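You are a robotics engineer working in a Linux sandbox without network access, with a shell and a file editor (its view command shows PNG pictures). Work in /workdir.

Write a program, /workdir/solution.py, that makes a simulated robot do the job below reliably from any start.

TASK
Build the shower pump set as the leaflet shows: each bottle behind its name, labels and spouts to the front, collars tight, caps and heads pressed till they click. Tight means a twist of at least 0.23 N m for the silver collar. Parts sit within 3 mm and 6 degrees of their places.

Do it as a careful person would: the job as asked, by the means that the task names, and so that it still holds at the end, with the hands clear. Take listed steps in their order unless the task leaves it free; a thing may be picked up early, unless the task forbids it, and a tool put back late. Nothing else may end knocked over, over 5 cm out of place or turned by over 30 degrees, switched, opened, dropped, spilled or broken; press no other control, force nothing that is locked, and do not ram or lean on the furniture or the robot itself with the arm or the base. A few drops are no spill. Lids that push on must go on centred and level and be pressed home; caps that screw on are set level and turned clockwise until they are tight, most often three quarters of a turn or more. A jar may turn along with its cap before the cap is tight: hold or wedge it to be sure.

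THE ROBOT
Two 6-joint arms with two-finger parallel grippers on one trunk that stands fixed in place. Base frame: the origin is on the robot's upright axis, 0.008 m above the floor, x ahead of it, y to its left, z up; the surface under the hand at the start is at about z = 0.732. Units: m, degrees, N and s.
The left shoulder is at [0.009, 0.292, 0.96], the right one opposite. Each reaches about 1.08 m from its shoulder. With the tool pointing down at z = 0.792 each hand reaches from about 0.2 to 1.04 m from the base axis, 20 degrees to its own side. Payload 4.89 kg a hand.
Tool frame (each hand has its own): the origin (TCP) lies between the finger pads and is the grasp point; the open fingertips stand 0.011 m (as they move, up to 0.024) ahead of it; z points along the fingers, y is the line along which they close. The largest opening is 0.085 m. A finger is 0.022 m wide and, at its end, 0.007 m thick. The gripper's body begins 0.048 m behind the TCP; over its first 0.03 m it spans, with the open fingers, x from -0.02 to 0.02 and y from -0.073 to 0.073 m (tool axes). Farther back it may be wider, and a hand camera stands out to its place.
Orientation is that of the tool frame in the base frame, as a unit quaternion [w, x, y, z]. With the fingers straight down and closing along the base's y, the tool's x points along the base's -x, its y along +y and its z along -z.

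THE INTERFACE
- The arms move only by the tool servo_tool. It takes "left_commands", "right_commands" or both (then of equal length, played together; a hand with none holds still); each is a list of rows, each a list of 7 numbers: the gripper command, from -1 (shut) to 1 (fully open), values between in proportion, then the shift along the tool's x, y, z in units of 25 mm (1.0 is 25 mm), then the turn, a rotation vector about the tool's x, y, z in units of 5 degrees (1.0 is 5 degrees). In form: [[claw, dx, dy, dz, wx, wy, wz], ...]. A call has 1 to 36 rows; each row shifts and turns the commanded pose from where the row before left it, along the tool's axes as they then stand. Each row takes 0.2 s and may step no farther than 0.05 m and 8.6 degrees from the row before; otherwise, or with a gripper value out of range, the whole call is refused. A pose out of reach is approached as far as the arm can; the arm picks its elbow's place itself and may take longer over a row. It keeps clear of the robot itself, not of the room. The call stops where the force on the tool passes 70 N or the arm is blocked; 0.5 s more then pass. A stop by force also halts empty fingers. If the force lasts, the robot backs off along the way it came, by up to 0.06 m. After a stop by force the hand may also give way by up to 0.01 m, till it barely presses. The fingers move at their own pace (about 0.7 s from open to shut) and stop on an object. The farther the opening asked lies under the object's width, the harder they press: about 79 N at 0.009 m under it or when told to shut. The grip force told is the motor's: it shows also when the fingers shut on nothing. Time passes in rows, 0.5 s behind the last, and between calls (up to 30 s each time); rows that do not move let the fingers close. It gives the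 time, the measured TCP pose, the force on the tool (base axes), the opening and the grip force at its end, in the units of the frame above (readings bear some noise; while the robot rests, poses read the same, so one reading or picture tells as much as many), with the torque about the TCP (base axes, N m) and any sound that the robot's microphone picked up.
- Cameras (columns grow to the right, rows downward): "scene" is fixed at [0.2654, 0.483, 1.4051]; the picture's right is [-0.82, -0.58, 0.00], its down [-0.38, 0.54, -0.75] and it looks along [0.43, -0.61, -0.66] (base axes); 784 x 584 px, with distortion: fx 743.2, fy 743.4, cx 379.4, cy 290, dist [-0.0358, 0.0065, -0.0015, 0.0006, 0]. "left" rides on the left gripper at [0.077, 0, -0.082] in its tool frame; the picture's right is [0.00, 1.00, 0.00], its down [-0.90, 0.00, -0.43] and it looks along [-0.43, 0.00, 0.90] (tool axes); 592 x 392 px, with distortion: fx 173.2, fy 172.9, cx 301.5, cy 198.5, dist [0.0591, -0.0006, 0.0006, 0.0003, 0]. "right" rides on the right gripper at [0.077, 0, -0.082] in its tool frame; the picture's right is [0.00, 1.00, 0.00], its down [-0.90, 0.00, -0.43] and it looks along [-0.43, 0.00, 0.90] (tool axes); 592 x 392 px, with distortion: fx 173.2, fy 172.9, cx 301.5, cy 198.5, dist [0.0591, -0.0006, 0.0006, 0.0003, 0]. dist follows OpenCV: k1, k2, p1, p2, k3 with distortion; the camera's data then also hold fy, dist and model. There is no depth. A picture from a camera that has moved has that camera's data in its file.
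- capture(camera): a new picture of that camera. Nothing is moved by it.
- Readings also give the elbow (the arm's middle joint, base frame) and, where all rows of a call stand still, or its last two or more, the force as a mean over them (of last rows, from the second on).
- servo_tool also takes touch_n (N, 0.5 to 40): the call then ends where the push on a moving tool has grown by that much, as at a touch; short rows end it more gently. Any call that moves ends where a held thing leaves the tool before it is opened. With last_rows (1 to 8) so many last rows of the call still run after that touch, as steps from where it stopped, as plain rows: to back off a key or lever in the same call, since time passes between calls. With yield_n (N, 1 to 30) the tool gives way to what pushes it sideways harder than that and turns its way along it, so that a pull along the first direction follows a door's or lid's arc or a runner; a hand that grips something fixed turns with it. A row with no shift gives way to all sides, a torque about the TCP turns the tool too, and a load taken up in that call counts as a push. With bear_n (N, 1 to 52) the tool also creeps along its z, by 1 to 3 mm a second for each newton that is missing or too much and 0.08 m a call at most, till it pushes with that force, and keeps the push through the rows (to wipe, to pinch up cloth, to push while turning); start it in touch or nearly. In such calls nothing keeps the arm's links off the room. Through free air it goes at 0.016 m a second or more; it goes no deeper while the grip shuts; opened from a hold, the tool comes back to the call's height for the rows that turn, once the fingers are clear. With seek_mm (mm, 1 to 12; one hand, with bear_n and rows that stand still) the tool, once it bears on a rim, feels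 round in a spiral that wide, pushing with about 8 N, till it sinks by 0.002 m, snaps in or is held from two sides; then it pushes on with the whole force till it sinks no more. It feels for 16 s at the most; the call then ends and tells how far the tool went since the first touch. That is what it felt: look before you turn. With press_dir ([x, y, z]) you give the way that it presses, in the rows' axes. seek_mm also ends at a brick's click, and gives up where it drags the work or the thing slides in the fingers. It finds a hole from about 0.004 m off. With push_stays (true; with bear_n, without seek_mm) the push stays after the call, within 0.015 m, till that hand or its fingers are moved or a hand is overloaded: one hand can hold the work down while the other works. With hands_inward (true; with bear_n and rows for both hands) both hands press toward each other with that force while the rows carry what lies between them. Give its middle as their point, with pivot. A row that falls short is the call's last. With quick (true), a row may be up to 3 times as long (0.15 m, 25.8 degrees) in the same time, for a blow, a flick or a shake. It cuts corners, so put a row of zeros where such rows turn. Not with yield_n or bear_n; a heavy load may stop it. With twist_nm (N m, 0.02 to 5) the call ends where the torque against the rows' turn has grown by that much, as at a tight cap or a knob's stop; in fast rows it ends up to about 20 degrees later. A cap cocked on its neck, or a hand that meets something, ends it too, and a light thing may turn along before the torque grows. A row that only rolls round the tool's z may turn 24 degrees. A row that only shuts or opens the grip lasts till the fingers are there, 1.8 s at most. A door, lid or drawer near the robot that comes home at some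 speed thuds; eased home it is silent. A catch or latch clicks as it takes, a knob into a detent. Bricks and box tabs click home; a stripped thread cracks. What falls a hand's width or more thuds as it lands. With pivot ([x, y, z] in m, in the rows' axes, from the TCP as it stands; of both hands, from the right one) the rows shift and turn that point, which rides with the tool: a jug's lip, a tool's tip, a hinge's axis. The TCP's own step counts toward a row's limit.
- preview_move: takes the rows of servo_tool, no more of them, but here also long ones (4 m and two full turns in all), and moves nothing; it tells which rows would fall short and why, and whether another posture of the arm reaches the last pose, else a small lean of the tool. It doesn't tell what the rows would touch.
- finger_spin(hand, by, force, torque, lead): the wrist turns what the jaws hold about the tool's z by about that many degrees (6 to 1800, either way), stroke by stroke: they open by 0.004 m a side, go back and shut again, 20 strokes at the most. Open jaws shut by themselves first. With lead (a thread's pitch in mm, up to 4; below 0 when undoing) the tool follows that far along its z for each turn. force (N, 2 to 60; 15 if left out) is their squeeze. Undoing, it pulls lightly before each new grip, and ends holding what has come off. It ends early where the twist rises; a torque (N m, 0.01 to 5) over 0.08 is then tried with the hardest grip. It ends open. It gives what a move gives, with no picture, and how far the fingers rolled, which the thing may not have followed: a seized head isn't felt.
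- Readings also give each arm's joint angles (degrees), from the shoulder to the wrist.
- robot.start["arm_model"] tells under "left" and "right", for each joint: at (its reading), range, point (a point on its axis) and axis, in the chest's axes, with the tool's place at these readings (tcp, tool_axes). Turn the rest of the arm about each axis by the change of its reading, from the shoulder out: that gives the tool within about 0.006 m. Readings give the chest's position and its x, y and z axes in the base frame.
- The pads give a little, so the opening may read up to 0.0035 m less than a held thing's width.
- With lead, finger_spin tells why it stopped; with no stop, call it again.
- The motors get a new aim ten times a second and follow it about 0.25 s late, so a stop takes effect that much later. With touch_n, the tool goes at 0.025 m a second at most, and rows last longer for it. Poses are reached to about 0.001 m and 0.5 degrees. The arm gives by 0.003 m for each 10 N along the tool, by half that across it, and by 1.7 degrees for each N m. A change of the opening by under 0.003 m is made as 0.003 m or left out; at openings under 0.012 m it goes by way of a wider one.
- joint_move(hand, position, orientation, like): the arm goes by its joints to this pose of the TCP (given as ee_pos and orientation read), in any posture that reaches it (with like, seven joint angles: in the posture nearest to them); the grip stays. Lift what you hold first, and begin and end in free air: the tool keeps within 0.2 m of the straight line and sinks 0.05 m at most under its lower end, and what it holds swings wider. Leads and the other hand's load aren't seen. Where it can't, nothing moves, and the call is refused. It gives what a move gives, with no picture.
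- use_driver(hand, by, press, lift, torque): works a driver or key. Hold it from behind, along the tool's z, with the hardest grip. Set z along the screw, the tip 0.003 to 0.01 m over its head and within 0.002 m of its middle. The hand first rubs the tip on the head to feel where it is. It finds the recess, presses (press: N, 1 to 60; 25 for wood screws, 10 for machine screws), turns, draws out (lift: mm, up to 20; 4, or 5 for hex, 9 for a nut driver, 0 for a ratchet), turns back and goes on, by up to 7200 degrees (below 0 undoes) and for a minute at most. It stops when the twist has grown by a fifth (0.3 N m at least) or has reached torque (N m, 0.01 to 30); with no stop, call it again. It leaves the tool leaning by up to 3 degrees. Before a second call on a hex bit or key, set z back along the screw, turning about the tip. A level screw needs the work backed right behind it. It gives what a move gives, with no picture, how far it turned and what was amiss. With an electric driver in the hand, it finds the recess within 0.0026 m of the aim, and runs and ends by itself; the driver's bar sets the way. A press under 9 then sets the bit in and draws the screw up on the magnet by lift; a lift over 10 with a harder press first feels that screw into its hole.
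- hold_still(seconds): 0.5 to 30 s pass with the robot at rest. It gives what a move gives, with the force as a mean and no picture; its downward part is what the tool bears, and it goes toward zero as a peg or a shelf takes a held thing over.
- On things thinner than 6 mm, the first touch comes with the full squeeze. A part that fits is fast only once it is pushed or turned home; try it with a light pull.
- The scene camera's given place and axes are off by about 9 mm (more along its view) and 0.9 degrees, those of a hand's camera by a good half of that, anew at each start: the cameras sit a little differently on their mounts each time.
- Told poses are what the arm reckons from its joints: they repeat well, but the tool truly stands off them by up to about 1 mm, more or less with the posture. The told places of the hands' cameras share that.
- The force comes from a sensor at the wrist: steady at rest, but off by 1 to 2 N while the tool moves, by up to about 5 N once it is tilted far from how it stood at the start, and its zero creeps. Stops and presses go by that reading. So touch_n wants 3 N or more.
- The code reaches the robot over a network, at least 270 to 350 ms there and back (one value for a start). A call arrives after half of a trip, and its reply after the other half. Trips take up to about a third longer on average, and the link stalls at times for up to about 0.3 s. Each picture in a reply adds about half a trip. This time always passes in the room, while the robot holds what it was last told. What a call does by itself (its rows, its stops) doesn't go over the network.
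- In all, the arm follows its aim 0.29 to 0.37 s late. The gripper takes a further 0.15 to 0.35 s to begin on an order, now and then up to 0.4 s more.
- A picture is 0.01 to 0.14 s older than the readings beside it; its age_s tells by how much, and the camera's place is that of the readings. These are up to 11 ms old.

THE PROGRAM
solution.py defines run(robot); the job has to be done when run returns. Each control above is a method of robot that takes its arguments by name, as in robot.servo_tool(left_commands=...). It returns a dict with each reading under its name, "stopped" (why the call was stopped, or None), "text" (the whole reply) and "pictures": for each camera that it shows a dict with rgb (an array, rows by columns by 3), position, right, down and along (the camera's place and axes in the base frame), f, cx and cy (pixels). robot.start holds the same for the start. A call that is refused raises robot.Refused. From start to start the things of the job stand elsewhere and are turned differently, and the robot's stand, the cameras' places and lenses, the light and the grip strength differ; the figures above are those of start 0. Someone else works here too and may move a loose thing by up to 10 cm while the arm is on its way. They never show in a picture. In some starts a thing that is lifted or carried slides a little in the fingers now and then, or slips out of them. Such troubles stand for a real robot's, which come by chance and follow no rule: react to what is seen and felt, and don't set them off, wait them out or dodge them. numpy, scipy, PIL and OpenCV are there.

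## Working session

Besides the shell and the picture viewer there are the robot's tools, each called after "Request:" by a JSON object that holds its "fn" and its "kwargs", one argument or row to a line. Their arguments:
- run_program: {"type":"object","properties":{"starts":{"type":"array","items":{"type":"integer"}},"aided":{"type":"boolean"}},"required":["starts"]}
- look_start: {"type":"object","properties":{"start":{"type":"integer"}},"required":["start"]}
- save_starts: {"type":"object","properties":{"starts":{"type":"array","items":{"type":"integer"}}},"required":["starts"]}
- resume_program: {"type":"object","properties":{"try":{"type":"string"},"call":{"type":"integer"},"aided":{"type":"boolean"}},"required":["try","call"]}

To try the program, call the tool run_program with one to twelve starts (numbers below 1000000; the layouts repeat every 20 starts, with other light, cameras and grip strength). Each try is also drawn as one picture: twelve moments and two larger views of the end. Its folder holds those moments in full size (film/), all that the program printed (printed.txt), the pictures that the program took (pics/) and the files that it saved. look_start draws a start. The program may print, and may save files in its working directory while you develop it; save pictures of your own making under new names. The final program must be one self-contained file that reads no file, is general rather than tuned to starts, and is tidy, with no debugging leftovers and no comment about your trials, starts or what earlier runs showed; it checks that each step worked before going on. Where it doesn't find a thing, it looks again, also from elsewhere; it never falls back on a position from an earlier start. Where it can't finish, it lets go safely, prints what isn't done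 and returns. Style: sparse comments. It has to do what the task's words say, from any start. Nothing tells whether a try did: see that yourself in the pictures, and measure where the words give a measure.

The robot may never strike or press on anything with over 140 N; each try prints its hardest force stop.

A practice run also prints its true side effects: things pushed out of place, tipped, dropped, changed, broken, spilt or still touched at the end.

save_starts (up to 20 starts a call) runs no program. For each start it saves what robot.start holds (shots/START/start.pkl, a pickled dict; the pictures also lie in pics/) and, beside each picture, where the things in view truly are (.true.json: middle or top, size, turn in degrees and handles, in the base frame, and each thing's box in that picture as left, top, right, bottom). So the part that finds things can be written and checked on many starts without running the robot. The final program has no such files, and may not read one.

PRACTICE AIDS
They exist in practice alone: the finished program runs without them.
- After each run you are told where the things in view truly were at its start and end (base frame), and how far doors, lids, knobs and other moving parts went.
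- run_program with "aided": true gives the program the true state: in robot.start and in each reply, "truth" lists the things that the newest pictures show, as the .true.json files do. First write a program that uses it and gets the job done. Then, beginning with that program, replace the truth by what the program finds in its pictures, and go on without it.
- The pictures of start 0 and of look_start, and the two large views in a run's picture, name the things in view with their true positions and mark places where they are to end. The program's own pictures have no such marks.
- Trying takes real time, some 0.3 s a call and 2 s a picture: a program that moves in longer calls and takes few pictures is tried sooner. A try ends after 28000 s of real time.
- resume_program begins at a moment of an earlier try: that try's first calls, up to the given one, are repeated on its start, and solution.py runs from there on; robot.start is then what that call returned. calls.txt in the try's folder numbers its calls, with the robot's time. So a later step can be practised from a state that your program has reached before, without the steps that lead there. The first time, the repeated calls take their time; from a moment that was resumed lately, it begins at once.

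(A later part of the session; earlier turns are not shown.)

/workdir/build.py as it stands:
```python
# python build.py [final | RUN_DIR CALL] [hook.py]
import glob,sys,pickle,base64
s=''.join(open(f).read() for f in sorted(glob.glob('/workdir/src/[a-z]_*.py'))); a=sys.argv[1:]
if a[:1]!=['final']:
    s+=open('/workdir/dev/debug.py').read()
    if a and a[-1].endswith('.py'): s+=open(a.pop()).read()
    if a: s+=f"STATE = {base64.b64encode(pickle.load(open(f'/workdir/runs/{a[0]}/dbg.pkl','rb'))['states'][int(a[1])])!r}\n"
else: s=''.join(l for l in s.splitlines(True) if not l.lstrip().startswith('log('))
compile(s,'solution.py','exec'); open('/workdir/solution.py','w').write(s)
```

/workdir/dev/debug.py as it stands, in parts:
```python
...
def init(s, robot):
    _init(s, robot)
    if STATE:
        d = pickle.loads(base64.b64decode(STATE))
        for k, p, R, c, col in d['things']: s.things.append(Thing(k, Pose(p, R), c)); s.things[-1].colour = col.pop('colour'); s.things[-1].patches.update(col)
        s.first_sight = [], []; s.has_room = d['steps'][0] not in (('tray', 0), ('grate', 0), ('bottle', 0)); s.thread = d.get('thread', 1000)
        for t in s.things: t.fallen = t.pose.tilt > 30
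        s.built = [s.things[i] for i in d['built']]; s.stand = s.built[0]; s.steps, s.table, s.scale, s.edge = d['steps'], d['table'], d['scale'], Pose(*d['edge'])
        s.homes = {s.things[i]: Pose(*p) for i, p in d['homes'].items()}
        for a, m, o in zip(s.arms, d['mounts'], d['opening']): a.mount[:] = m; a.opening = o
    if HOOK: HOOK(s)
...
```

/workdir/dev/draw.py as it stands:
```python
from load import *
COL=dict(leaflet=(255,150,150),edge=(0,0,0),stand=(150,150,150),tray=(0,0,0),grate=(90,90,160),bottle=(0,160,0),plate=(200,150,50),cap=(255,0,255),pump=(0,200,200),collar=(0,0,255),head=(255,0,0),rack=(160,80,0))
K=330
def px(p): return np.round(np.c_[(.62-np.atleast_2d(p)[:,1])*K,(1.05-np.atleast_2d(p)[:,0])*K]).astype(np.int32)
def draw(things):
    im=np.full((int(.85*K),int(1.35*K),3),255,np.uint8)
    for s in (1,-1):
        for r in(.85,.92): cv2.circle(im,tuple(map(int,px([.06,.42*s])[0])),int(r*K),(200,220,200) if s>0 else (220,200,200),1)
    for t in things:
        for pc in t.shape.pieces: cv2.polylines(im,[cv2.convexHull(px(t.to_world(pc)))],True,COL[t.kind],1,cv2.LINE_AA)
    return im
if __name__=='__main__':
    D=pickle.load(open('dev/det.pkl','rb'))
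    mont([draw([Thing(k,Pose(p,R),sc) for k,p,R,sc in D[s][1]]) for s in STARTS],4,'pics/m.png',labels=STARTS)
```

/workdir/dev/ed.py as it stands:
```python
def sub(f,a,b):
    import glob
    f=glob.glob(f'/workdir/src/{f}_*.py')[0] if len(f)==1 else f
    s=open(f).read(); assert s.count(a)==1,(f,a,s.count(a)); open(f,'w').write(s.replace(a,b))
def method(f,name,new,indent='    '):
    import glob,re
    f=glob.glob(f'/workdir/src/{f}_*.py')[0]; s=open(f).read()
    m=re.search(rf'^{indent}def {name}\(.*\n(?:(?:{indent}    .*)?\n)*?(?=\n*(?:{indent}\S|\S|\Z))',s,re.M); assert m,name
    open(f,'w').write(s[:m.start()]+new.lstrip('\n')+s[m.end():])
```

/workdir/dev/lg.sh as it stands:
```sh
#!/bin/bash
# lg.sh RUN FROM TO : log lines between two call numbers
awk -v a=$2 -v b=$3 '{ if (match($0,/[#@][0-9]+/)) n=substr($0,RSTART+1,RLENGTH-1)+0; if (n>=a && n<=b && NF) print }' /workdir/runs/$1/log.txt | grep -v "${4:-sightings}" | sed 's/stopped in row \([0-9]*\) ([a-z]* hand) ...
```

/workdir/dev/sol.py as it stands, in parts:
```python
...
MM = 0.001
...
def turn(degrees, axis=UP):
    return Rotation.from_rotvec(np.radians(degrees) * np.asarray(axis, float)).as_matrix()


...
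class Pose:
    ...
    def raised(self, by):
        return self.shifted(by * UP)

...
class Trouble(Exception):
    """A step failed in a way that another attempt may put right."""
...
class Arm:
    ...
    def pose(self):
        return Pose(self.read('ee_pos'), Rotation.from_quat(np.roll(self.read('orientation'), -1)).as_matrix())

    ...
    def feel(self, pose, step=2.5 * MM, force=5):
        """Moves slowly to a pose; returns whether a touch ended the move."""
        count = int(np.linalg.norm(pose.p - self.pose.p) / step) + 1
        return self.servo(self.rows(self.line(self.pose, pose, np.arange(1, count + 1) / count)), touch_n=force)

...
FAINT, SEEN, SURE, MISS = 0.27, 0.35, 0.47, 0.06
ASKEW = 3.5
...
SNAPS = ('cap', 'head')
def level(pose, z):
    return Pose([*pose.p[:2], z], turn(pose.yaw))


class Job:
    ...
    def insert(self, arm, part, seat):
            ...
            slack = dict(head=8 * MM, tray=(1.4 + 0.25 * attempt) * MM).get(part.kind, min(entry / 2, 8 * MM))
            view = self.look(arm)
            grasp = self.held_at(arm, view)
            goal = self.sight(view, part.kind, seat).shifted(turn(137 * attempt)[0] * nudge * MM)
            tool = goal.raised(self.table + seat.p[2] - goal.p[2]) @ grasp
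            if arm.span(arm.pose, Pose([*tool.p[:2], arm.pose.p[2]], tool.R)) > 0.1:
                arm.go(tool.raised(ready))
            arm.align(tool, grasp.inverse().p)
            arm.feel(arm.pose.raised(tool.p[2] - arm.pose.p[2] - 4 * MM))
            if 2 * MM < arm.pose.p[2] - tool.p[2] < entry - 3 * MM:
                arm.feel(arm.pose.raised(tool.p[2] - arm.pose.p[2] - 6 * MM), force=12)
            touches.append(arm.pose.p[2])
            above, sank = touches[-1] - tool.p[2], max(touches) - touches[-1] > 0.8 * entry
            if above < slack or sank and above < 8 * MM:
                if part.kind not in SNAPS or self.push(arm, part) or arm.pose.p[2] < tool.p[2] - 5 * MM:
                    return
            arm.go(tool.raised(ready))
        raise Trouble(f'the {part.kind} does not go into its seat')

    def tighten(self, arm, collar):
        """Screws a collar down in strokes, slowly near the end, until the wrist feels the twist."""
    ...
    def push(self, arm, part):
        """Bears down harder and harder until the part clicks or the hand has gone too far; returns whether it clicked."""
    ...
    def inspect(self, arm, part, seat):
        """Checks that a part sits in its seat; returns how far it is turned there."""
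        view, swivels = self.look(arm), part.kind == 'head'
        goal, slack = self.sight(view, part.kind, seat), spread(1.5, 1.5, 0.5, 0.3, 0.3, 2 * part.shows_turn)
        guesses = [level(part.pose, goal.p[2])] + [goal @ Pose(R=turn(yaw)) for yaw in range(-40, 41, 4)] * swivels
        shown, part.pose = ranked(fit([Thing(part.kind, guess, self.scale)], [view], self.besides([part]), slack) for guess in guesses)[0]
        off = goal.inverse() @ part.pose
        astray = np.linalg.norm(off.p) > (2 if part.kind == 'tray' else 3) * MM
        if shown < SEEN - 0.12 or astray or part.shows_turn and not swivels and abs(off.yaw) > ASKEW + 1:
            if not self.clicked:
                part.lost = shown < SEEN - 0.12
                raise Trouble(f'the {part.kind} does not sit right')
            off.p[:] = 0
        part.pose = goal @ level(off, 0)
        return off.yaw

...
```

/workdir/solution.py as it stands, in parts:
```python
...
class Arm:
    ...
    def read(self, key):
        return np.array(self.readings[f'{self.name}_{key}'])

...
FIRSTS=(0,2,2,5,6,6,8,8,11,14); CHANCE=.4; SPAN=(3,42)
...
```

View /workdir/pics/m.png

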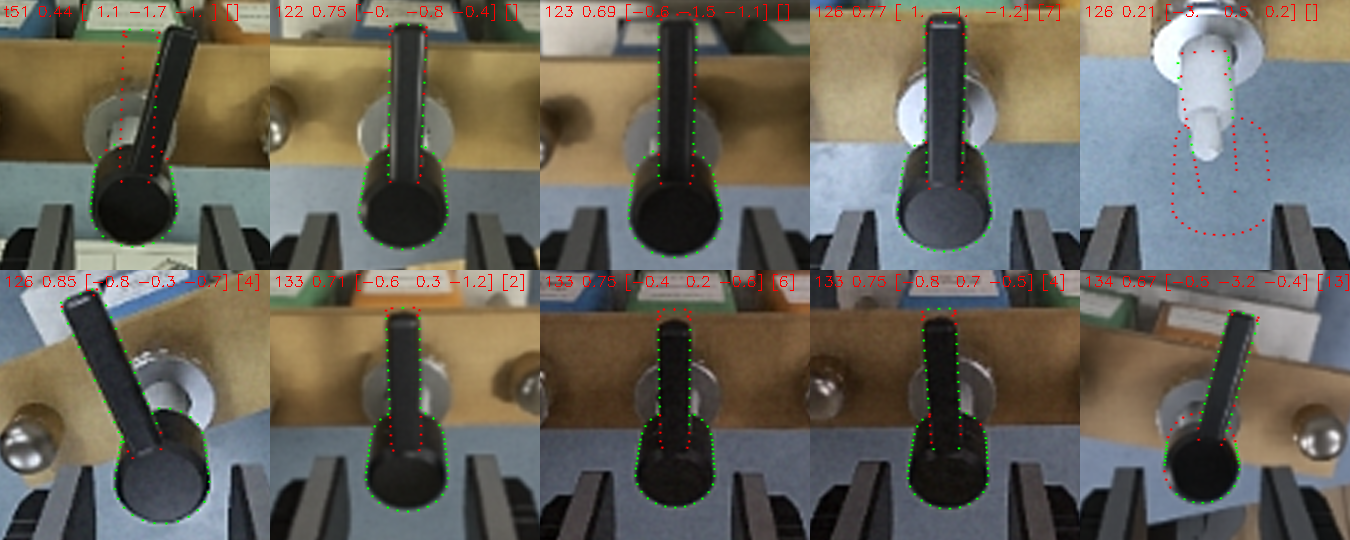

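```bash
cd /workdir && python - <<'E'
import sys; sys.path.insert(0,'dev')
from ed import *
sub('e','''            if above < slack or sank and above < 8 * MM:
                if part.kind not in SNAPS or self.push(arm, part) or arm.pose.p[2] < tool.p[2] - 5 * MM:
                    return
''','''            if above < slack or sank and above < 8 * MM:
                if part.kind not in SNAPS or self.clicked:
                    return
                # Fingers that slide down the part can't make it click; it is then pressed from above.
                if touched and (self.push(arm, part) or arm.pose.p[2] < tool.p[2] - 5 * MM):
                    return
''')
sub('e','''            arm.feel(arm.pose.raised(tool.p[2] - arm.pose.p[2] - 4 * MM))
''','''            touched = arm.feel(arm.pose.raised(tool.p[2] - arm.pose.p[2] - (8 if part.kind in SNAPS else 4) * MM))
''')
E
grep -h -B8 "PUSH head -\?[01] True" runs/027_start1{24,27,35}/log.txt | grep "feel\|PUSH" | cut -c1-170; dev/lg.sh 027_start124 18 27; dev/lg.sh 027_start131 18 27; grep -h -m1 LOCATE runs/027_start124/log.txt runs/027_start131/log.txt
```

```text
   #497 t1441 r feel n7 g14 touch_n=5 -> 518.3 -77.5 944.2 y-17.7 F -0.1 -0.3 3.0 T 0.0 gap 23.1/71  
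  PUSH head -0 True
   #553 t1467 r feel n7 g12 touch_n=5 -> 717.1 -70.9 930.8 y-54.7 F -1.0 -1.1 5.7 T 0.0 gap 20.7/38  
  PUSH head 1 True
   #572 t1505 r feel n6 g12 touch_n=5 -> 658.7 -87.2 930.4 y-75.0 F -0.6 -0.9 5.1 T 0.0 gap 21.1/40  
  PUSH head 1 True
   #1045 t3185 l feel n7 g14 touch_n=5 -> 469.8 -202.6 945.4 y171.2 F -0.5 0.0 2.9 T 0.02 gap 22.6/93  
  PUSH head -1 True
== install @18 tray 0
pick @18 left tray 545.0 -104.4 735.0 y147 t0 [0.0 0.0 30.1 y-0 t180]
#19 t60 r park n18 g85 -> 380.5 -619.7 1080.8 y0.1 F 0.2 0.6 -0.2 T 0.01 gap 85.2/0  
#20 t67 l travel n28 g54 -> 545.6 -104.7 905.3 y-33.4 F -0.3 0.5 -0.4 T 0.01 gap 54.3/0  
fit0 @21 track tray 0.67 d -0.3 0.9 0.0 r 0.0 0.0 0.0
#22 t73 l go n20 g54 -> 545.7 -104.9 791.5 y-33.2 F 0.2 0.2 0.1 T 0.01 gap 54.3/0  
#23 t75 l feel n6 g54 -> 545.5 -103.9 772.5 y-33.4 F 0.0 0.4 1.4 T 0.02 gap 54.3/0 STOP6 touch
#24 t76 l go n2 g54 -> 545.1 -103.0 791.8 y-33.4 F 0.3 0.2 -0.6 T -0.01 gap 54.3/0  
TROUBLE ('tray', 0) the hand met something on its way to the tray
locate @24 tray 545.3 -103.4 735.0 y147 t0
#25 t84 l park n33 g54 -> 379.5 618.8 1081.9 y-0.0 F 0.1 0.0 -0.5 T 0.01 gap 54.3/0  
#26 t92 r travel n32 g60 -> 544.8 -103.1 975.2 y-79.8 F -0.1 -0.2 -0.1 T 0.02 gap 60.5/0  
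== install @18 tray 0
pick @18 left tray 793.9 13.0 745.8 y83 t0 [0.0 0.0 30.0 y180 t180]
#19 t59 r park n18 g85 -> 380.0 -620.1 1080.6 y-0.1 F -0.1 0.0 0.0 T -0.01 gap 85.0/0  
#20 t68 l travel n36 g52 -> 777.6 13.2 916.2 y72.8 F -0.2 -0.4 0.8 T 0.02 gap 52.3/0  
#21 t70 l travel n5 g52 -> 794.4 13.1 916.6 y82.6 F 0.0 0.0 0.9 T 0.0 gap 52.3/0  
fit0 @22 track tray 0.55 d 1.3 -0.1 0.0 r 0.0 0.0 -0.1
fit1 @22 track tray 0.55 d 1.3 -0.1 0.0 r 0.0 0.0 -0.1
#23 t76 l go n20 g52 -> 794.8 13.9 802.3 y82.6 F -0.1 0.4 0.9 T 0.01 gap 52.3/0  
#24 t78 l feel n6 g52 -> 794.8 14.3 783.5 y82.6 F -0.6 -0.3 2.3 T 0.01 gap 52.3/0 STOP6 touch
#25 t79 l go n2 g52 -> 793.6 14.4 802.0 y82.6 F -0.2 -0.1 0.4 T 0.01 gap 52.3/0  
TROUBLE ('tray', 0) the hand met something on its way to the tray
locate @25 tray 794.1 14.3 745.8 y83 t0
#26 t87 l travel n33 g60 -> 793.0 14.5 985.7 y-79.6 F -0.4 -0.1 -0.2 T 0.01 gap 60.5/0  
  LOCATE tray 0.64 at [ 509. -144.  735.] best 0.62 tilt 0 at [ 508. -144.  735.] views [27, 29, 31, 33, 35, 37]
  LOCATE tray 0.60 at [812. -74. 746.] best 0.54 tilt 0 at [812. -74. 746.] views [27, 29, 31, 35, 37, 39]
```

```bash
cd /workdir && python - <<'E'
import sys; sys.path.insert(0,'dev')
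from ed import *
sub('e','''                if part.kind not in SNAPS or self.clicked:
                    return
                # Fingers that slide down the part can't make it click; it is then pressed from above.
                if touched and (self.push(arm, part) or arm.pose.p[2] < tool.p[2] - 5 * MM):
                    return
''','''                # Fingers that slide down a part can't make it click; it is then pressed from above.
                if part.kind not in SNAPS or self.push(arm, part) or arm.pose.p[2] < tool.p[2] - 5 * MM:
                    return
''')
sub('e','''            touched = arm.feel(arm.pose.raised(tool.p[2] - arm.pose.p[2] - (8 if part.kind in SNAPS else 4) * MM))
''','''            arm.feel(arm.pose.raised(tool.p[2] - arm.pose.p[2] - 4 * MM))
''')
sub('e','''> (2 if part.kind == 'tray' else 3) * MM
        if shown < SEEN - 0.12 or astray or part.shows_turn and not swivels and abs(off.yaw) > ASKEW + 1:
            if not self.clicked:
                part.lost = shown < SEEN - 0.12
                raise Trouble(f'the {part.kind} does not sit right')
            off.p[:] = 0
        part.pose = goal @ level(off, 0)
''','''> dict(tray=2, head=6).get(part.kind, 3) * MM
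        gone, askew = shown < SEEN - 0.12, part.shows_turn and not swivels and abs(off.yaw) > ASKEW + 1
        if (gone or astray or askew) and not self.clicked:
            part.lost = gone or swivels
            raise Trouble(f'the {part.kind} does not sit right')
        part.pose = goal @ (Pose(R=turn(off.yaw)) if part.kind in SNAPS else level(off, 0))
''')
E
cat dev/h_slip.py; OMP_NUM_THREADS=1 timeout 500 python dev/dry.py 20 23 27 28 31 34 | cut -c1-220
```

```text
FIRSTS=(0,2,2,5,6,6,8,8,11,14); CHANCE=.4; SPAN=(3,42)
def HOOK(s):
    global JOB, RNG, FIRST
    JOB=s; RNG=np.random.default_rng(int(abs(sum(s.readings['left_ee_pos'])+sum(s.readings['right_ee_pos']))*1e5)+int(np.asarray(s.robot.start['pictures']['scene']['rgb']).sum() if s.robot.start.get('pictures',{}).get('scene') else 0)); FIRST=RNG.choice(FIRSTS); log('FIRST',FIRST)
_servo=Arm.servo
def servo(a,rows,**lim):
    if not a.load: a.left=None
    elif getattr(a,'left',None) is None: a.left=int(RNG.integers(*SPAN)) if RNG.random()<CHANCE and 17-len(JOB.steps)>=FIRST else 10**6
    if a.load and sys._getframe(1).f_code.co_name in ('travel','go','feel'):
        if a.left<len(rows):
            k=a.left; keep=a.opening; a.opening=width(a.load[0])+.005; g=a.row()[0]; t=a.load[0]
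            try: _servo(a,rows[:k]+[[g]+r[1:] for r in rows[k:k+3]],**lim)
            finally: log('DROP',t.kind,mm(t.pose.p),'rel',mm(JOB.stand.to_local(t.pose.p)))
            t.lost,a.load=True,[]
            raise Mishap('the part slipped out')
        a.left-=len(rows)
    return _servo(a,rows,**lim)
Arm.servo=servo
20 traL graL staL botL botL botL plaL capL capR pumR pumR pumR colL colL colL heaR heaR heaR | sim 758s calls 258 cpu 21
23 traL graL staL botL botL botL plaL capR capL pumR10 pumR20 pumR20 colL colL colL heaL heaL heaL | sim 922s calls 282 cpu 24
27 traR graR staR botL botL10 botL10 plaL capR capL pumR pumR pumR colL colL colL heaR heaR heaR | sim 825s calls 270 cpu 22
28 traL graL staL botR botL botL plaL capL capR10 pumR pumR pumR colL colL colL heaL heaR heaR | sim 777s calls 263 cpu 21
31 traL graL botL botL botL plaR capL capL pumR10 pumR pumR colL colL colL heaL heaL heaL10 | sim 743s calls 253 cpu 22
34 traR10 graR10 staR10 botL botL botL20 plaL capR capL pumR pumR pumR colL colL colL heaR heaR heaR | sim 931s calls 282 cpu 24
```

```bash
cd /workdir && sed -i 's/t.fallen = t.pose.tilt > 30/t.fallen = t.pose.tilt > 60/' dev/debug.py && cp -r src /tmp/src_028 && python build.py && grep -c "FIRSTS" solution.py; python -c "import ast;ast.parse(open('/workdir/solution.py').read())"
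```

```text
0
```

Request:
{"fn": "run_program", "kwargs": {
  "starts": [136,137,138,139,140,141,142,143,144,145,146,147]
}}

```text
start 136: the program ran to its end; ended at 1078 s after 424 calls; force stops 0; side effects: none; picture: runs/028_start136/film.png
truly, at the start (base frame, m): pump stand middle [0.771, -0.193, 0.811], turned -78.0 degrees; black drip tray middle [0.517, -0.101, 0.75], turned 35.0 degrees; drip grate middle [0.429, -0.434, 0.754], turned 108.0 degrees; shampoo refill bottle middle [0.806, 0.156, 0.805], turned -87.0 degrees; white pump middle [0.813, -0.402, 0.834], turned -100.0 degrees; conditioner refill bottle middle [0.848, -0.009, 0.805], turned -71.0 degrees; white pump middle [0.805, -0.447, 0.834], turned -100.0 degrees; body wash refill bottle middle [0.82, 0.067, 0.805], turned 174.0 degrees; white pump middle [0.797, -0.493, 0.834], turned -100.0 degrees; bamboo top plate middle [0.553, 0.118, 0.747], turned -66.0 degrees; silver collar middle [0.761, 0.002, 0.75], turned -85.0 degrees; black pump head middle [0.595, -0.219, 0.752], turned -86.0 degrees; silver collar middle [0.677, 0.004, 0.75], turned -60.0 degrees; black pump head middle [0.519, -0.308, 0.752], turned -86.0 degrees; silver collar middle [0.701, 0.099, 0.75], turned -79.0 degrees; black pump head middle [0.664, -0.387, 0.752], turned 145.0 degrees
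truly, at the end (base frame, m): pump stand middle [0.441, -0.024, 0.811], turned -79.0 degrees; black drip tray middle [0.405, -0.031, 0.765], turned 102.0 degrees; drip grate middle [0.406, -0.031, 0.772], turned -79.0 degrees; shampoo refill bottle middle [0.462, 0.045, 0.819], turned -79.0 degrees; white pump middle [0.462, 0.045, 0.846], turned -173.0 degrees; conditioner refill bottle middle [0.475, -0.017, 0.819], turned -80.0 degrees; white pump middle [0.475, -0.018, 0.846], turned 162.0 degrees; body wash refill bottle middle [0.488, -0.078, 0.819], turned -78.0 degrees; white pump middle [0.488, -0.078, 0.846], turned -169.0 degrees; bamboo top plate middle [0.475, -0.017, 0.863], turned -78.0 degrees; silver collar middle [0.488, -0.078, 0.88], turned -48.0 degrees; black pump head middle [0.444, 0.042, 0.921], turned -79.0 degrees; silver collar middle [0.462, 0.045, 0.88], turned 95.0 degrees; black pump head middle [0.458, -0.021, 0.921], turned -79.0 degrees; silver collar middle [0.475, -0.017, 0.88], turned -68.0 degrees; black pump head middle [0.47, -0.082, 0.921], turned -79.0 degrees

start 137: the program ran to its end; ended at 440 s after 168 calls; force stops 0; side effects: none; picture: runs/028_start137/film.png
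truly, at the start (base frame, m): pump stand middle [0.724, -0.068, 0.811], turned -100.0 degrees; black drip tray middle [0.452, -0.178, 0.755], turned -105.0 degrees; drip grate middle [0.584, -0.12, 0.758], turned -87.0 degrees; shampoo refill bottle middle [0.74, 0.327, 0.806], turned 110.0 degrees; white pump middle [0.758, -0.261, 0.833], turned -96.0 degrees; conditioner refill bottle middle [0.789, 0.131, 0.806], turned -118.0 degrees; white pump middle [0.753, -0.304, 0.833], turned -96.0 degrees; body wash refill bottle middle [0.71, 0.182, 0.806], turned -84.0 degrees; white pump middle [0.749, -0.347, 0.833], turned -96.0 degrees; bamboo top plate middle [0.483, 0.113, 0.751], turned -110.0 degrees; silver collar middle [0.592, 0.024, 0.754], turned -86.0 degrees; black pump head middle [0.647, -0.24, 0.756], turned -87.0 degrees; silver collar middle [0.582, 0.184, 0.754], turned -81.0 degrees; black pump head middle [0.589, -0.313, 0.756], turned -107.0 degrees; silver collar middle [0.662, 0.239, 0.754], turned -84.0 degrees; black pump head middle [0.66, -0.376, 0.756], turned 131.0 degrees
truly, at the end (base frame, m): pump stand middle [0.695, -0.025, 0.811], turned -115.0 degrees; black drip tray middle [0.665, -0.011, 0.768], turned -115.0 degrees; drip grate middle [0.665, -0.011, 0.775], turned 65.0 degrees; shampoo refill bottle middle [0.75, 0.015, 0.819], turned -115.0 degrees; white pump middle [0.758, -0.261, 0.833], turned -96.0 degrees; conditioner refill bottle middle [0.725, -0.038, 0.819], turned -114.0 degrees; white pump middle [0.753, -0.304, 0.833], turned -96.0 degrees; body wash refill bottle middle [0.7, -0.093, 0.819], turned -115.0 degrees; white pump middle [0.749, -0.347, 0.833], turned -96.0 degrees; bamboo top plate middle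 [0.621, 0.019, 0.759], turned -115.0 degrees; silver collar middle [0.586, 0.026, 0.754], turned -86.0 degrees; black pump head middle [0.647, -0.24, 0.756], turned -87.0 degrees; silver collar middle [0.582, 0.184, 0.754], turned -81.0 degrees; black pump head middle [0.589, -0.313, 0.756], turned -107.0 degrees; silver collar middle [0.662, 0.239, 0.754], turned -84.0 degrees; black pump head middle [0.66, -0.376, 0.756], turned 131.0 degrees
@155 ('plate', 0) Trying again: the part slipped out.
@167 ('plate', 0) Trying again: the plate cannot be reached.
@167 ('plate', 0) Trying again: the plate cannot be reached.
@167 ('plate', 0) Trying again: the plate cannot be reached.
@167 ('plate', 0) Stopped: the plate cannot be reached. Not fitted: plate 1, cap 1, cap 2, pump 1, pump 2, pump 3, collar 1, collar 2, collar 3, head 1, head 2, head 3

start 138: the program ran to its end; ended at 1311 s after 514 calls; force stops 0; side effects: none; picture: runs/028_start138/film.png
truly, at the start (base frame, m): pump stand middle [0.69, -0.117, 0.809], turned -117.0 degrees; black drip tray middle [0.423, -0.203, 0.751], turned 92.0 degrees; drip grate middle [0.442, -0.449, 0.755], turned -53.0 degrees; shampoo refill bottle middle [0.806, 0.203, 0.804], turned 16.0 degrees; white pump middle [0.753, -0.319, 0.831], turned -99.0 degrees; conditioner refill bottle middle [0.721, 0.073, 0.804], turned -99.0 degrees; white pump middle [0.746, -0.363, 0.831], turned -99.0 degrees; body wash refill bottle middle [0.717, 0.179, 0.804], turned -85.0 degrees; white pump middle [0.738, -0.407, 0.831], turned -99.0 degrees; bamboo top plate middle [0.415, 0.034, 0.748], turned -54.0 degrees; silver collar middle [0.548, 0.009, 0.751], turned -80.0 degrees; black pump head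 middle [0.506, -0.171, 0.753], turned -99.0 degrees; silver collar middle [0.616, 0.072, 0.751], turned -45.0 degrees; black pump head middle [0.548, -0.294, 0.753], turned -114.0 degrees; silver collar middle [0.574, 0.206, 0.751], turned -101.0 degrees; black pump head middle [0.586, -0.417, 0.753], turned -50.0 degrees
truly, at the end (base frame, m): pump stand middle [0.65, -0.115, 0.809], turned -102.0 degrees; black drip tray middle [0.615, -0.107, 0.765], turned -103.0 degrees; drip grate middle [0.616, -0.107, 0.772], turned -103.0 degrees; shampoo refill bottle middle [0.695, -0.063, 0.818], turned -102.0 degrees; white pump middle [0.696, -0.063, 0.843], turned 175.0 degrees; conditioner refill bottle middle [0.683, -0.123, 0.818], turned -103.0 degrees; white pump middle [0.683, -0.122, 0.843], turned 166.0 degrees; body wash refill bottle middle [0.669, -0.181, 0.818], turned -103.0 degrees; white pump middle [0.669, -0.181, 0.843], turned 171.0 degrees; bamboo top plate middle [0.682, -0.123, 0.86], turned -103.0 degrees; silver collar middle [0.683, -0.123, 0.877], turned -127.0 degrees; black pump head middle [0.679, -0.06, 0.916], turned -102.0 degrees; silver collar middle [0.695, -0.063, 0.877], turned -98.0 degrees; black pump head middle [0.666, -0.119, 0.916], turned -102.0 degrees; silver collar middle [0.669, -0.181, 0.877], turned -121.0 degrees; black pump head middle [0.652, -0.177, 0.916], turned -103.0 degrees
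@159 ('cap', 0) Trying again: the cap was not gripped.

start 139: the program ran to its end; ended at 1346 s after 602 calls; force stops 0; side effects: none; picture: runs/028_start139/film.png
truly, at the start (base frame, m): pump stand middle [0.696, 0.022, 0.796], turned -179.0 degrees; black drip tray middle [0.562, 0.155, 0.741], turned 178.0 degrees; drip grate middle [0.55, -0.152, 0.745], turned 177.0 degrees; shampoo refill bottle middle [0.89, 0.282, 0.791], turned -9.0 degrees; white pump middle [0.791, -0.198, 0.817], turned -107.0 degrees; conditioner refill bottle middle [0.802, 0.149, 0.791], turned -109.0 degrees; white pump middle [0.779, -0.238, 0.817], turned -107.0 degrees; body wash refill bottle middle [0.885, 0.193, 0.791], turned -15.0 degrees; white pump middle [0.766, -0.278, 0.817], turned -107.0 degrees; bamboo top plate middle [0.506, 0.324, 0.738], turned 57.0 degrees; silver collar middle [0.699, 0.145, 0.741], turned -103.0 degrees; black pump head middle [0.594, -0.207, 0.743], turned -104.0 degrees; silver collar middle [0.619, 0.219, 0.741], turned -89.0 degrees; black pump head middle [0.61, -0.252, 0.743], turned -92.0 degrees; silver collar middle [0.711, 0.199, 0.741], turned -105.0 degrees; black pump head middle [0.619, -0.36, 0.743], turned -93.0 degrees
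truly, at the end (base frame, m): pump stand middle [0.696, 0.021, 0.796], turned -179.0 degrees; black drip tray middle [0.696, 0.055, 0.754], turned 1.0 degrees; drip grate middle [0.695, 0.055, 0.761], turned -179.0 degrees; shampoo refill bottle middle [0.754, -0.01, 0.804], turned -179.0 degrees; white pump middle [0.754, -0.01, 0.828], turned 92.0 degrees; conditioner refill bottle middle [0.697, -0.01, 0.804], turned -180.0 degrees; white pump middle [0.697, -0.01, 0.828], turned 90.0 degrees; body wash refill bottle middle [0.639, -0.012, 0.804], turned -179.0 degrees; white pump middle [0.639, -0.012, 0.828], turned 65.0 degrees; bamboo top plate middle [0.697, -0.011, 0.844], turned 1.0 degrees; silver collar middle [0.754, -0.01, 0.86], turned -121.0 degrees; black pump head middle [0.639, 0.004, 0.897], turned -179.0 degrees; silver collar middle [0.639, -0.012, 0.859], turned -53.0 degrees; black pump head middle [0.696, 0.006, 0.897], turned -179.0 degrees; silver collar middle [0.697, -0.01, 0.859], turned -72.0 degrees; black pump head middle [0.754, 0.006, 0.897], turned -179.0 degrees
@37 ('tray', 0) Trying again: the tray does not sit right.
@114 ('tray', 0) Trying again: the tray does not go into its seat.

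start 140: the program ran to its end; ended at 1033 s after 450 calls; force stops 0; side effects: none; picture: runs/028_start140/film.png
truly, at the start (base frame, m): pump stand middle [0.683, -0.176, 0.8], turned -97.0 degrees; black drip tray middle [0.54, -0.152, 0.74], turned -97.0 degrees; drip grate middle [0.442, -0.187, 0.744], turned 110.0 degrees; shampoo refill bottle middle [0.758, 0.195, 0.795], turned -87.0 degrees; white pump middle [0.736, -0.392, 0.823], turned -115.0 degrees; conditioner refill bottle middle [0.761, -0.009, 0.795], turned -94.0 degrees; white pump middle [0.717, -0.434, 0.823], turned -115.0 degrees; body wash refill bottle middle [0.76, 0.1, 0.795], turned -128.0 degrees; white pump middle [0.698, -0.475, 0.823], turned -115.0 degrees; bamboo top plate middle [0.516, 0.093, 0.737], turned 120.0 degrees; silver collar middle [0.696, 0.015, 0.74], turned -84.0 degrees; black pump head middle [0.567, -0.339, 0.742], turned -56.0 degrees; silver collar middle [0.644, 0.051, 0.74], turned -96.0 degrees; black pump head middle [0.543, -0.393, 0.742], turned -89.0 degrees; silver collar middle [0.672, 0.119, 0.74], turned 11.0 degrees; black pump head middle [0.582, -0.473, 0.742], turned -129.0 degrees
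truly, at the end (base frame, m): pump stand middle [0.441, -0.174, 0.8], turned -96.0 degrees; black drip tray middle [0.405, -0.17, 0.755], turned -96.0 degrees; drip grate middle [0.405, -0.17, 0.762], turned -96.0 degrees; shampoo refill bottle middle [0.483, -0.115, 0.809], turned -96.0 degrees; white pump middle [0.482, -0.115, 0.835], turned 167.0 degrees; conditioner refill bottle middle [0.475, -0.178, 0.809], turned -96.0 degrees; white pump middle [0.476, -0.178, 0.835], turned -174.0 degrees; body wash refill bottle middle [0.469, -0.239, 0.809], turned -96.0 degrees; white pump middle [0.468, -0.24, 0.835], turned 173.0 degrees; bamboo top plate middle [0.475, -0.177, 0.852], turned 84.0 degrees; silver collar middle [0.475, -0.178, 0.869], turned 151.0 degrees; black pump head middle [0.465, -0.113, 0.91], turned -96.0 degrees; silver collar middle [0.483, -0.115, 0.869], turned 169.0 degrees; black pump head middle [0.458, -0.176, 0.91], turned -97.0 degrees; silver collar middle [0.469, -0.239, 0.869], turned -87.0 degrees; black pump head middle [0.45, -0.238, 0.91], turned -96.0 degrees

start 141: the program ran to its end; ended at 1021 s after 450 calls; force stops 0; side effects: none; picture: runs/028_start141/film.png
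truly, at the start (base frame, m): pump stand middle [0.817, -0.067, 0.812], turned -76.0 degrees; black drip tray middle [0.649, 0.008, 0.754], turned 92.0 degrees; drip grate middle [0.645, -0.263, 0.757], turned -95.0 degrees; shampoo refill bottle middle [0.795, 0.324, 0.806], turned -120.0 degrees; white pump middle [0.912, -0.281, 0.834], turned -84.0 degrees; conditioner refill bottle middle [0.831, 0.137, 0.806], turned -77.0 degrees; white pump middle [0.917, -0.325, 0.834], turned -84.0 degrees; body wash refill bottle middle [0.832, 0.246, 0.806], turned -71.0 degrees; white pump middle [0.922, -0.369, 0.834], turned -84.0 degrees; bamboo top plate middle [0.92, 0.164, 0.75], turned 95.0 degrees; silver collar middle [0.753, 0.116, 0.753], turned -82.0 degrees; black pump head middle [0.82, -0.241, 0.755], turned -84.0 degrees; silver collar middle [0.667, 0.162, 0.753], turned -83.0 degrees; black pump head middle [0.726, -0.283, 0.755], turned -70.0 degrees; silver collar middle [0.621, 0.231, 0.753], turned 19.0 degrees; black pump head middle [0.767, -0.356, 0.755], turned -100.0 degrees
truly, at the end (base frame, m): pump stand middle [0.636, -0.054, 0.812], turned -76.0 degrees; black drip tray middle [0.603, -0.062, 0.767], turned 104.0 degrees; drip grate middle [0.603, -0.063, 0.775], turned -76.0 degrees; shampoo refill bottle middle [0.654, 0.014, 0.82], turned -76.0 degrees; white pump middle [0.669, -0.046, 0.846], turned -85.0 degrees; conditioner refill bottle middle [0.669, -0.045, 0.82], turned -76.0 degrees; white pump middle [0.654, 0.014, 0.846], turned -53.0 degrees; body wash refill bottle middle [0.683, -0.105, 0.82], turned -77.0 degrees; white pump middle [0.683, -0.105, 0.846], turned -44.0 degrees; bamboo top plate middle [0.669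, -0.045, 0.862], turned -76.0 degrees; silver collar middle [0.654, 0.014, 0.879], turned 92.0 degrees; black pump head middle [0.667, -0.109, 0.919], turned -77.0 degrees; silver collar middle [0.669, -0.045, 0.879], turned 55.0 degrees; black pump head middle [0.637, 0.01, 0.919], turned -77.0 degrees; silver collar middle [0.683, -0.105, 0.879], turned -175.0 degrees; black pump head middle [0.653, -0.05, 0.919], turned -77.0 degrees

start 142: the program ran to its end; ended at 1186 s after 463 calls; force stops 0; side effects: none; picture: runs/028_start142/film.png
truly, at the start (base frame, m): pump stand middle [0.783, 0.115, 0.821], turned 9.0 degrees; black drip tray middle [0.531, -0.15, 0.759], turned -155.0 degrees; drip grate middle [0.663, -0.327, 0.763], turned 5.0 degrees; shampoo refill bottle middle [0.831, 0.37, 0.815], turned -87.0 degrees; white pump middle [0.875, -0.096, 0.844], turned -81.0 degrees; conditioner refill bottle middle [0.809, 0.253, 0.815], turned -102.0 degrees; white pump middle [0.882, -0.143, 0.844], turned -81.0 degrees; body wash refill bottle middle [0.75, 0.354, 0.815], turned 31.0 degrees; white pump middle [0.89, -0.189, 0.844], turned -81.0 degrees; bamboo top plate middle [0.492, 0.15, 0.755], turned -134.0 degrees; silver collar middle [0.718, 0.268, 0.758], turned 142.0 degrees; black pump head middle [0.639, -0.036, 0.76], turned -117.0 degrees; silver collar middle [0.658, 0.295, 0.758], turned -168.0 degrees; black pump head middle [0.725, -0.122, 0.76], turned -59.0 degrees; silver collar middle [0.592, 0.32, 0.758], turned -102.0 degrees; black pump head middle [0.673, -0.24, 0.76], turned -100.0 degrees
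truly, at the end (base frame, m): pump stand middle [0.53, -0.206, 0.821], turned 84.0 degrees; black drip tray middle [0.567, -0.21, 0.774], turned 84.0 degrees; drip grate middle [0.566, -0.209, 0.781], turned 84.0 degrees; shampoo refill bottle middle [0.488, -0.267, 0.829], turned 84.0 degrees; white pump middle [0.501, -0.139, 0.857], turned -125.0 degrees; conditioner refill bottle middle [0.495, -0.202, 0.829], turned 83.0 degrees; white pump middle [0.496, -0.202, 0.857], turned 41.0 degrees; body wash refill bottle middle [0.501, -0.139, 0.829], turned 84.0 degrees; white pump middle [0.487, -0.267, 0.857], turned -159.0 degrees; bamboo top plate middle [0.495, -0.202, 0.874], turned 84.0 degrees; silver collar middle [0.488, -0.267, 0.892], turned 39.0 degrees; black pump head middle [0.506, -0.269, 0.934], turned 84.0 degrees; silver collar middle [0.495, -0.202, 0.892], turned 89.0 degrees; black pump head middle [0.519, -0.141, 0.934], turned 84.0 degrees; silver collar middle [0.501, -0.139, 0.892], turned 141.0 degrees; black pump head middle [0.514, -0.204, 0.934], turned 84.0 degrees

start 143: the program ran to its end; ended at 1217 s after 460 calls; force stops 0; side effects: none; picture: runs/028_start143/film.png
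truly, at the start (base frame, m): pump stand middle [0.848, 0.115, 0.817], turned 96.0 degrees; black drip tray middle [0.535, 0.153, 0.755], turned 28.0 degrees; drip grate middle [0.592, -0.009, 0.758], turned -111.0 degrees; shampoo refill bottle middle [0.835, 0.487, 0.811], turned -96.0 degrees; white pump middle [0.882, -0.094, 0.84], turned -95.0 degrees; conditioner refill bottle middle [0.816, 0.297, 0.811], turned -139.0 degrees; white pump middle [0.878, -0.141, 0.84], turned -95.0 degrees; body wash refill bottle middle [0.808, 0.388, 0.811], turned 134.0 degrees; white pump middle [0.874, -0.188, 0.84], turned -95.0 degrees; bamboo top plate middle [0.577, 0.403, 0.751], turned 99.0 degrees; silver collar middle [0.707, 0.248, 0.754], turned -76.0 degrees; black pump head middle [0.73, 0.036, 0.756], turned -65.0 degrees; silver collar middle [0.663, 0.316, 0.754], turned -88.0 degrees; black pump head middle [0.746, -0.047, 0.756], turned -121.0 degrees; silver collar middle [0.695, 0.458, 0.754], turned -63.0 degrees; black pump head middle [0.677, -0.176, 0.756], turned -81.0 degrees
truly, at the end (base frame, m): pump stand middle [0.59, 0.049, 0.817], turned 96.0 degrees; black drip tray middle [0.628, 0.052, 0.769], turned 96.0 degrees; drip grate middle [0.627, 0.052, 0.777], turned -84.0 degrees; shampoo refill bottle middle [0.562, -0.02, 0.825], turned 96.0 degrees; white pump middle [0.548, 0.11, 0.853], turned 41.0 degrees; conditioner refill bottle middle [0.555, 0.045, 0.825], turned 96.0 degrees; white pump middle [0.555, 0.045, 0.853], turned -151.0 degrees; body wash refill bottle middle [0.548, 0.109, 0.825], turned 95.0 degrees; white pump middle [0.561, -0.021, 0.853], turned -145.0 degrees; bamboo top plate middle [0.555, 0.045, 0.871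], turned 96.0 degrees; silver collar middle [0.562, -0.02, 0.888], turned 8.0 degrees; black pump head middle [0.58, -0.019, 0.93], turned 96.0 degrees; silver collar middle [0.555, 0.045, 0.888], turned -49.0 degrees; black pump head middle [0.573, 0.046, 0.93], turned 95.0 degrees; silver collar middle [0.548, 0.109, 0.888], turned -27.0 degrees; black pump head middle [0.567, 0.111, 0.931], turned 96.0 degrees

start 144: the program ran to its end; ended at 1226 s after 493 calls; force stops 0; side effects: none; picture: runs/028_start144/film.png
truly, at the start (base frame, m): pump stand middle [0.746, -0.074, 0.807], turned -89.0 degrees; black drip tray middle [0.545, -0.105, 0.744], turned -33.0 degrees; drip grate middle [0.493, -0.279, 0.748], turned 19.0 degrees; shampoo refill bottle middle [0.813, 0.315, 0.801], turned -70.0 degrees; white pump middle [0.811, -0.271, 0.831], turned -94.0 degrees; conditioner refill bottle middle [0.825, 0.109, 0.801], turned -107.0 degrees; white pump middle [0.807, -0.319, 0.831], turned -94.0 degrees; body wash refill bottle middle [0.806, 0.233, 0.801], turned -114.0 degrees; white pump middle [0.803, -0.366, 0.831], turned -94.0 degrees; bamboo top plate middle [0.543, 0.231, 0.741], turned -92.0 degrees; silver collar middle [0.752, 0.103, 0.744], turned -111.0 degrees; black pump head middle [0.694, -0.25, 0.746], turned 111.0 degrees; silver collar middle [0.608, 0.039, 0.744], turned -120.0 degrees; black pump head middle [0.667, -0.299, 0.746], turned -94.0 degrees; silver collar middle [0.655, 0.107, 0.744], turned 82.0 degrees; black pump head middle [0.634, -0.367, 0.746], turned 152.0 degrees
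truly, at the end (base frame, m): pump stand middle [0.484, -0.144, 0.807], turned -89.0 degrees; black drip tray middle [0.447, -0.145, 0.759], turned 91.0 degrees; drip grate middle [0.448, -0.144, 0.767], turned -89.0 degrees; shampoo refill bottle middle [0.519, -0.077, 0.816], turned -89.0 degrees; white pump middle [0.518, -0.077, 0.844], turned 176.0 degrees; conditioner refill bottle middle [0.521, -0.143, 0.816], turned -89.0 degrees; white pump middle [0.521, -0.144, 0.844], turned 149.0 degrees; body wash refill bottle middle [0.522, -0.209, 0.816], turned -89.0 degrees; white pump middle [0.522, -0.209, 0.844], turned -173.0 degrees; bamboo top plate middle [0.52, -0.144, 0.862], turned -89.0 degrees; silver collar middle [0.522, -0.209, 0.88], turned -73.0 degrees; black pump head middle [0.504, -0.209, 0.923], turned -90.0 degrees; silver collar middle [0.519, -0.077, 0.88], turned 70.0 degrees; black pump head middle [0.502, -0.144, 0.923], turned -89.0 degrees; silver collar middle [0.521, -0.143, 0.88], turned 113.0 degrees; black pump head middle [0.5, -0.077, 0.923], turned -89.0 degrees
@108 ('bottle', 2) Trying again: the part slipped out.

start 145: the program ran to its end; ended at 1041 s after 441 calls; force stops 0; side effects: none; picture: runs/028_start145/film.png
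truly, at the start (base frame, m): pump stand middle [0.743, -0.001, 0.8], turned -85.0 degrees; black drip tray middle [0.537, 0.039, 0.743], turned 35.0 degrees; drip grate middle [0.863, -0.009, 0.746], turned 105.0 degrees; shampoo refill bottle middle [0.825, 0.261, 0.795], turned -82.0 degrees; white pump middle [0.858, -0.218, 0.822], turned -101.0 degrees; conditioner refill bottle middle [0.841, 0.171, 0.795], turned -60.0 degrees; white pump middle [0.849, -0.261, 0.822], turned -101.0 degrees; body wash refill bottle middle [0.74, 0.294, 0.795], turned -100.0 degrees; white pump middle [0.841, -0.304, 0.822], turned -101.0 degrees; bamboo top plate middle [0.511, 0.261, 0.739], turned 74.0 degrees; silver collar middle [0.753, 0.208, 0.742], turned 136.0 degrees; black pump head middle [0.642, -0.187, 0.744], turned -85.0 degrees; silver collar middle [0.671, 0.189, 0.742], turned -114.0 degrees; black pump head middle [0.725, -0.207, 0.744], turned -31.0 degrees; silver collar middle [0.656, 0.317, 0.742], turned -75.0 degrees; black pump head middle [0.743, -0.309, 0.744], turned -65.0 degrees
truly, at the end (base frame, m): pump stand middle [0.694, 0.005, 0.8], turned -85.0 degrees; black drip tray middle [0.66, 0.003, 0.756], turned 95.0 degrees; drip grate middle [0.661, 0.003, 0.764], turned -85.0 degrees; shampoo refill bottle middle [0.722, 0.069, 0.808], turned -85.0 degrees; white pump middle [0.722, 0.069, 0.834], turned -146.0 degrees; conditioner refill bottle middle [0.728, 0.009, 0.808], turned -86.0 degrees; white pump middle [0.733, -0.052, 0.834], turned 156.0 degrees; body wash refill bottle middle [0.732, -0.052, 0.808], turned -85.0 degrees; white pump middle [0.728, 0.008, 0.834], turned 145.0 degrees; bamboo top plate middle [0.727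, 0.008, 0.85], turned 95.0 degrees; silver collar middle [0.722, 0.069, 0.867], turned 47.0 degrees; black pump head middle [0.705, 0.068, 0.906], turned -86.0 degrees; silver collar middle [0.728, 0.009, 0.867], turned 122.0 degrees; black pump head middle [0.711, 0.007, 0.906], turned -85.0 degrees; silver collar middle [0.732, -0.052, 0.867], turned -136.0 degrees; black pump head middle [0.716, -0.053, 0.906], turned -86.0 degrees

start 146: the program ran to its end; ended at 572 s after 180 calls; force stops 0; side effects: none; picture: runs/028_start146/film.png
truly, at the start (base frame, m): pump stand middle [0.796, -0.121, 0.82], turned 179.0 degrees; black drip tray middle [0.591, -0.103, 0.759], turned 101.0 degrees; drip grate middle [0.59, -0.319, 0.762], turned -63.0 degrees; shampoo refill bottle middle [0.886, 0.315, 0.814], turned -56.0 degrees; white pump middle [0.802, -0.298, 0.843], turned -98.0 degrees; conditioner refill bottle middle [0.906, 0.076, 0.814], turned -111.0 degrees; white pump middle [0.796, -0.345, 0.843], turned -98.0 degrees; body wash refill bottle middle [0.914, 0.19, 0.814], turned -79.0 degrees; white pump middle [0.789, -0.391, 0.843], turned -98.0 degrees; bamboo top plate middle [0.616, 0.222, 0.755], turned -106.0 degrees; silver collar middle [0.817, 0.001, 0.758], turned 155.0 degrees; black pump head middle [0.733, -0.226, 0.76], turned -97.0 degrees; silver collar middle [0.722, 0.186, 0.758], turned -107.0 degrees; black pump head middle [0.708, -0.289, 0.76], turned -94.0 degrees; silver collar middle [0.784, 0.157, 0.758], turned 154.0 degrees; black pump head middle [0.704, -0.345, 0.76], turned -94.0 degrees
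truly, at the end (base frame, m): pump stand middle [0.619, -0.054, 0.82], turned 179.0 degrees; black drip tray middle [0.62, -0.017, 0.773], turned -1.0 degrees; drip grate middle [0.62, -0.017, 0.781], turned -1.0 degrees; shampoo refill bottle middle [0.683, -0.091, 0.829], turned 178.0 degrees; white pump middle [0.802, -0.298, 0.843], turned -98.0 degrees; conditioner refill bottle middle [0.792, -0.037, 0.787], turned 53.0 degrees; white pump middle [0.796, -0.345, 0.843], turned -98.0 degrees; body wash refill bottle middle [0.914, 0.19, 0.814], turned -79.0 degrees; white pump middle [0.789, -0.391, 0.843], turned -98.0 degrees; bamboo top plate middle [0.616, 0.222, 0.755], turned -106.0 degrees; silver collar middle [0.814, -0.01, 0.758], turned 157.0 degrees; black pump head middle [0.733, -0.226, 0.76], turned -97.0 degrees; silver collar middle [0.722, 0.186, 0.758], turned -107.0 degrees; black pump head middle [0.708, -0.289, 0.76], turned -94.0 degrees; silver collar middle [0.784, 0.157, 0.758], turned 154.0 degrees; black pump head middle [0.704, -0.345, 0.76], turned -94.0 degrees
@99 ('bottle', 1) Trying again: the part slipped out.
@120 ('bottle', 1) Trying again: the bottle was not gripped.
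@139 ('bottle', 1) Trying again: the bottle was not gripped.
@158 ('bottle', 1) Trying again: the bottle was not gripped.
@179 ('bottle', 1) Stopped: the bottle was not gripped. Not fitted: bottle 2, bottle 3, plate 1, cap 1, cap 2, pump 1, pump 2, pump 3, collar 1, collar 2, collar 3, head 1, head 2, head 3

start 147: the program ran to its end; ended at 1081 s after 448 calls; force stops 0; side effects: none; picture: runs/028_start147/film.png
truly, at the start (base frame, m): pump stand middle [0.85, -0.064, 0.804], turned -165.0 degrees; black drip tray middle [0.664, -0.062, 0.747], turned -95.0 degrees; drip grate middle [0.551, -0.083, 0.75], turned -59.0 degrees; shampoo refill bottle middle [0.933, 0.248, 0.798], turned -123.0 degrees; white pump middle [0.84, -0.329, 0.825], turned -96.0 degrees; conditioner refill bottle middle [0.812, 0.084, 0.798], turned 138.0 degrees; white pump middle [0.835, -0.372, 0.825], turned -96.0 degrees; body wash refill bottle middle [0.894, 0.127, 0.798], turned 18.0 degrees; white pump middle [0.831, -0.415, 0.825], turned -96.0 degrees; bamboo top plate middle [0.545, 0.16, 0.744], turned 127.0 degrees; silver collar middle [0.722, 0.087, 0.746], turned -90.0 degrees; black pump head middle [0.686, -0.253, 0.748], turned -95.0 degrees; silver collar middle [0.713, 0.155, 0.746], turned -122.0 degrees; black pump head middle [0.687, -0.207, 0.748], turned -76.0 degrees; silver collar middle [0.755, 0.256, 0.746], turned -59.0 degrees; black pump head middle [0.664, -0.31, 0.748], turned -64.0 degrees
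truly, at the end (base frame, m): pump stand middle [0.65, -0.055, 0.804], turned -165.0 degrees; black drip tray middle [0.642, -0.022, 0.76], turned -165.0 degrees; drip grate middle [0.643, -0.022, 0.768], turned -166.0 degrees; shampoo refill bottle middle [0.717, -0.071, 0.812], turned -166.0 degrees; white pump middle [0.717, -0.071, 0.837], turned 103.0 degrees; conditioner refill bottle middle [0.659, -0.087, 0.812], turned -165.0 degrees; white pump middle [0.659, -0.087, 0.837], turned 76.0 degrees; body wash refill bottle middle [0.601, -0.101, 0.812], turned -165.0 degrees; white pump middle [0.601, -0.101, 0.837], turned 102.0 degrees; bamboo top plate middle [0.658, -0.087, 0.853], turned 15.0 degrees; silver collar middle [0.717, -0.071, 0.869], turned -123.0 degrees; black pump head middle [0.597, -0.085, 0.908], turned -165.0 degrees; silver collar middle [0.659, -0.087, 0.869], turned -153.0 degrees; black pump head middle [0.655, -0.071, 0.908], turned -165.0 degrees; silver collar middle [0.601, -0.101, 0.869], turned -122.0 degrees; black pump head middle [0.713, -0.055, 0.908], turned -166.0 degrees
```

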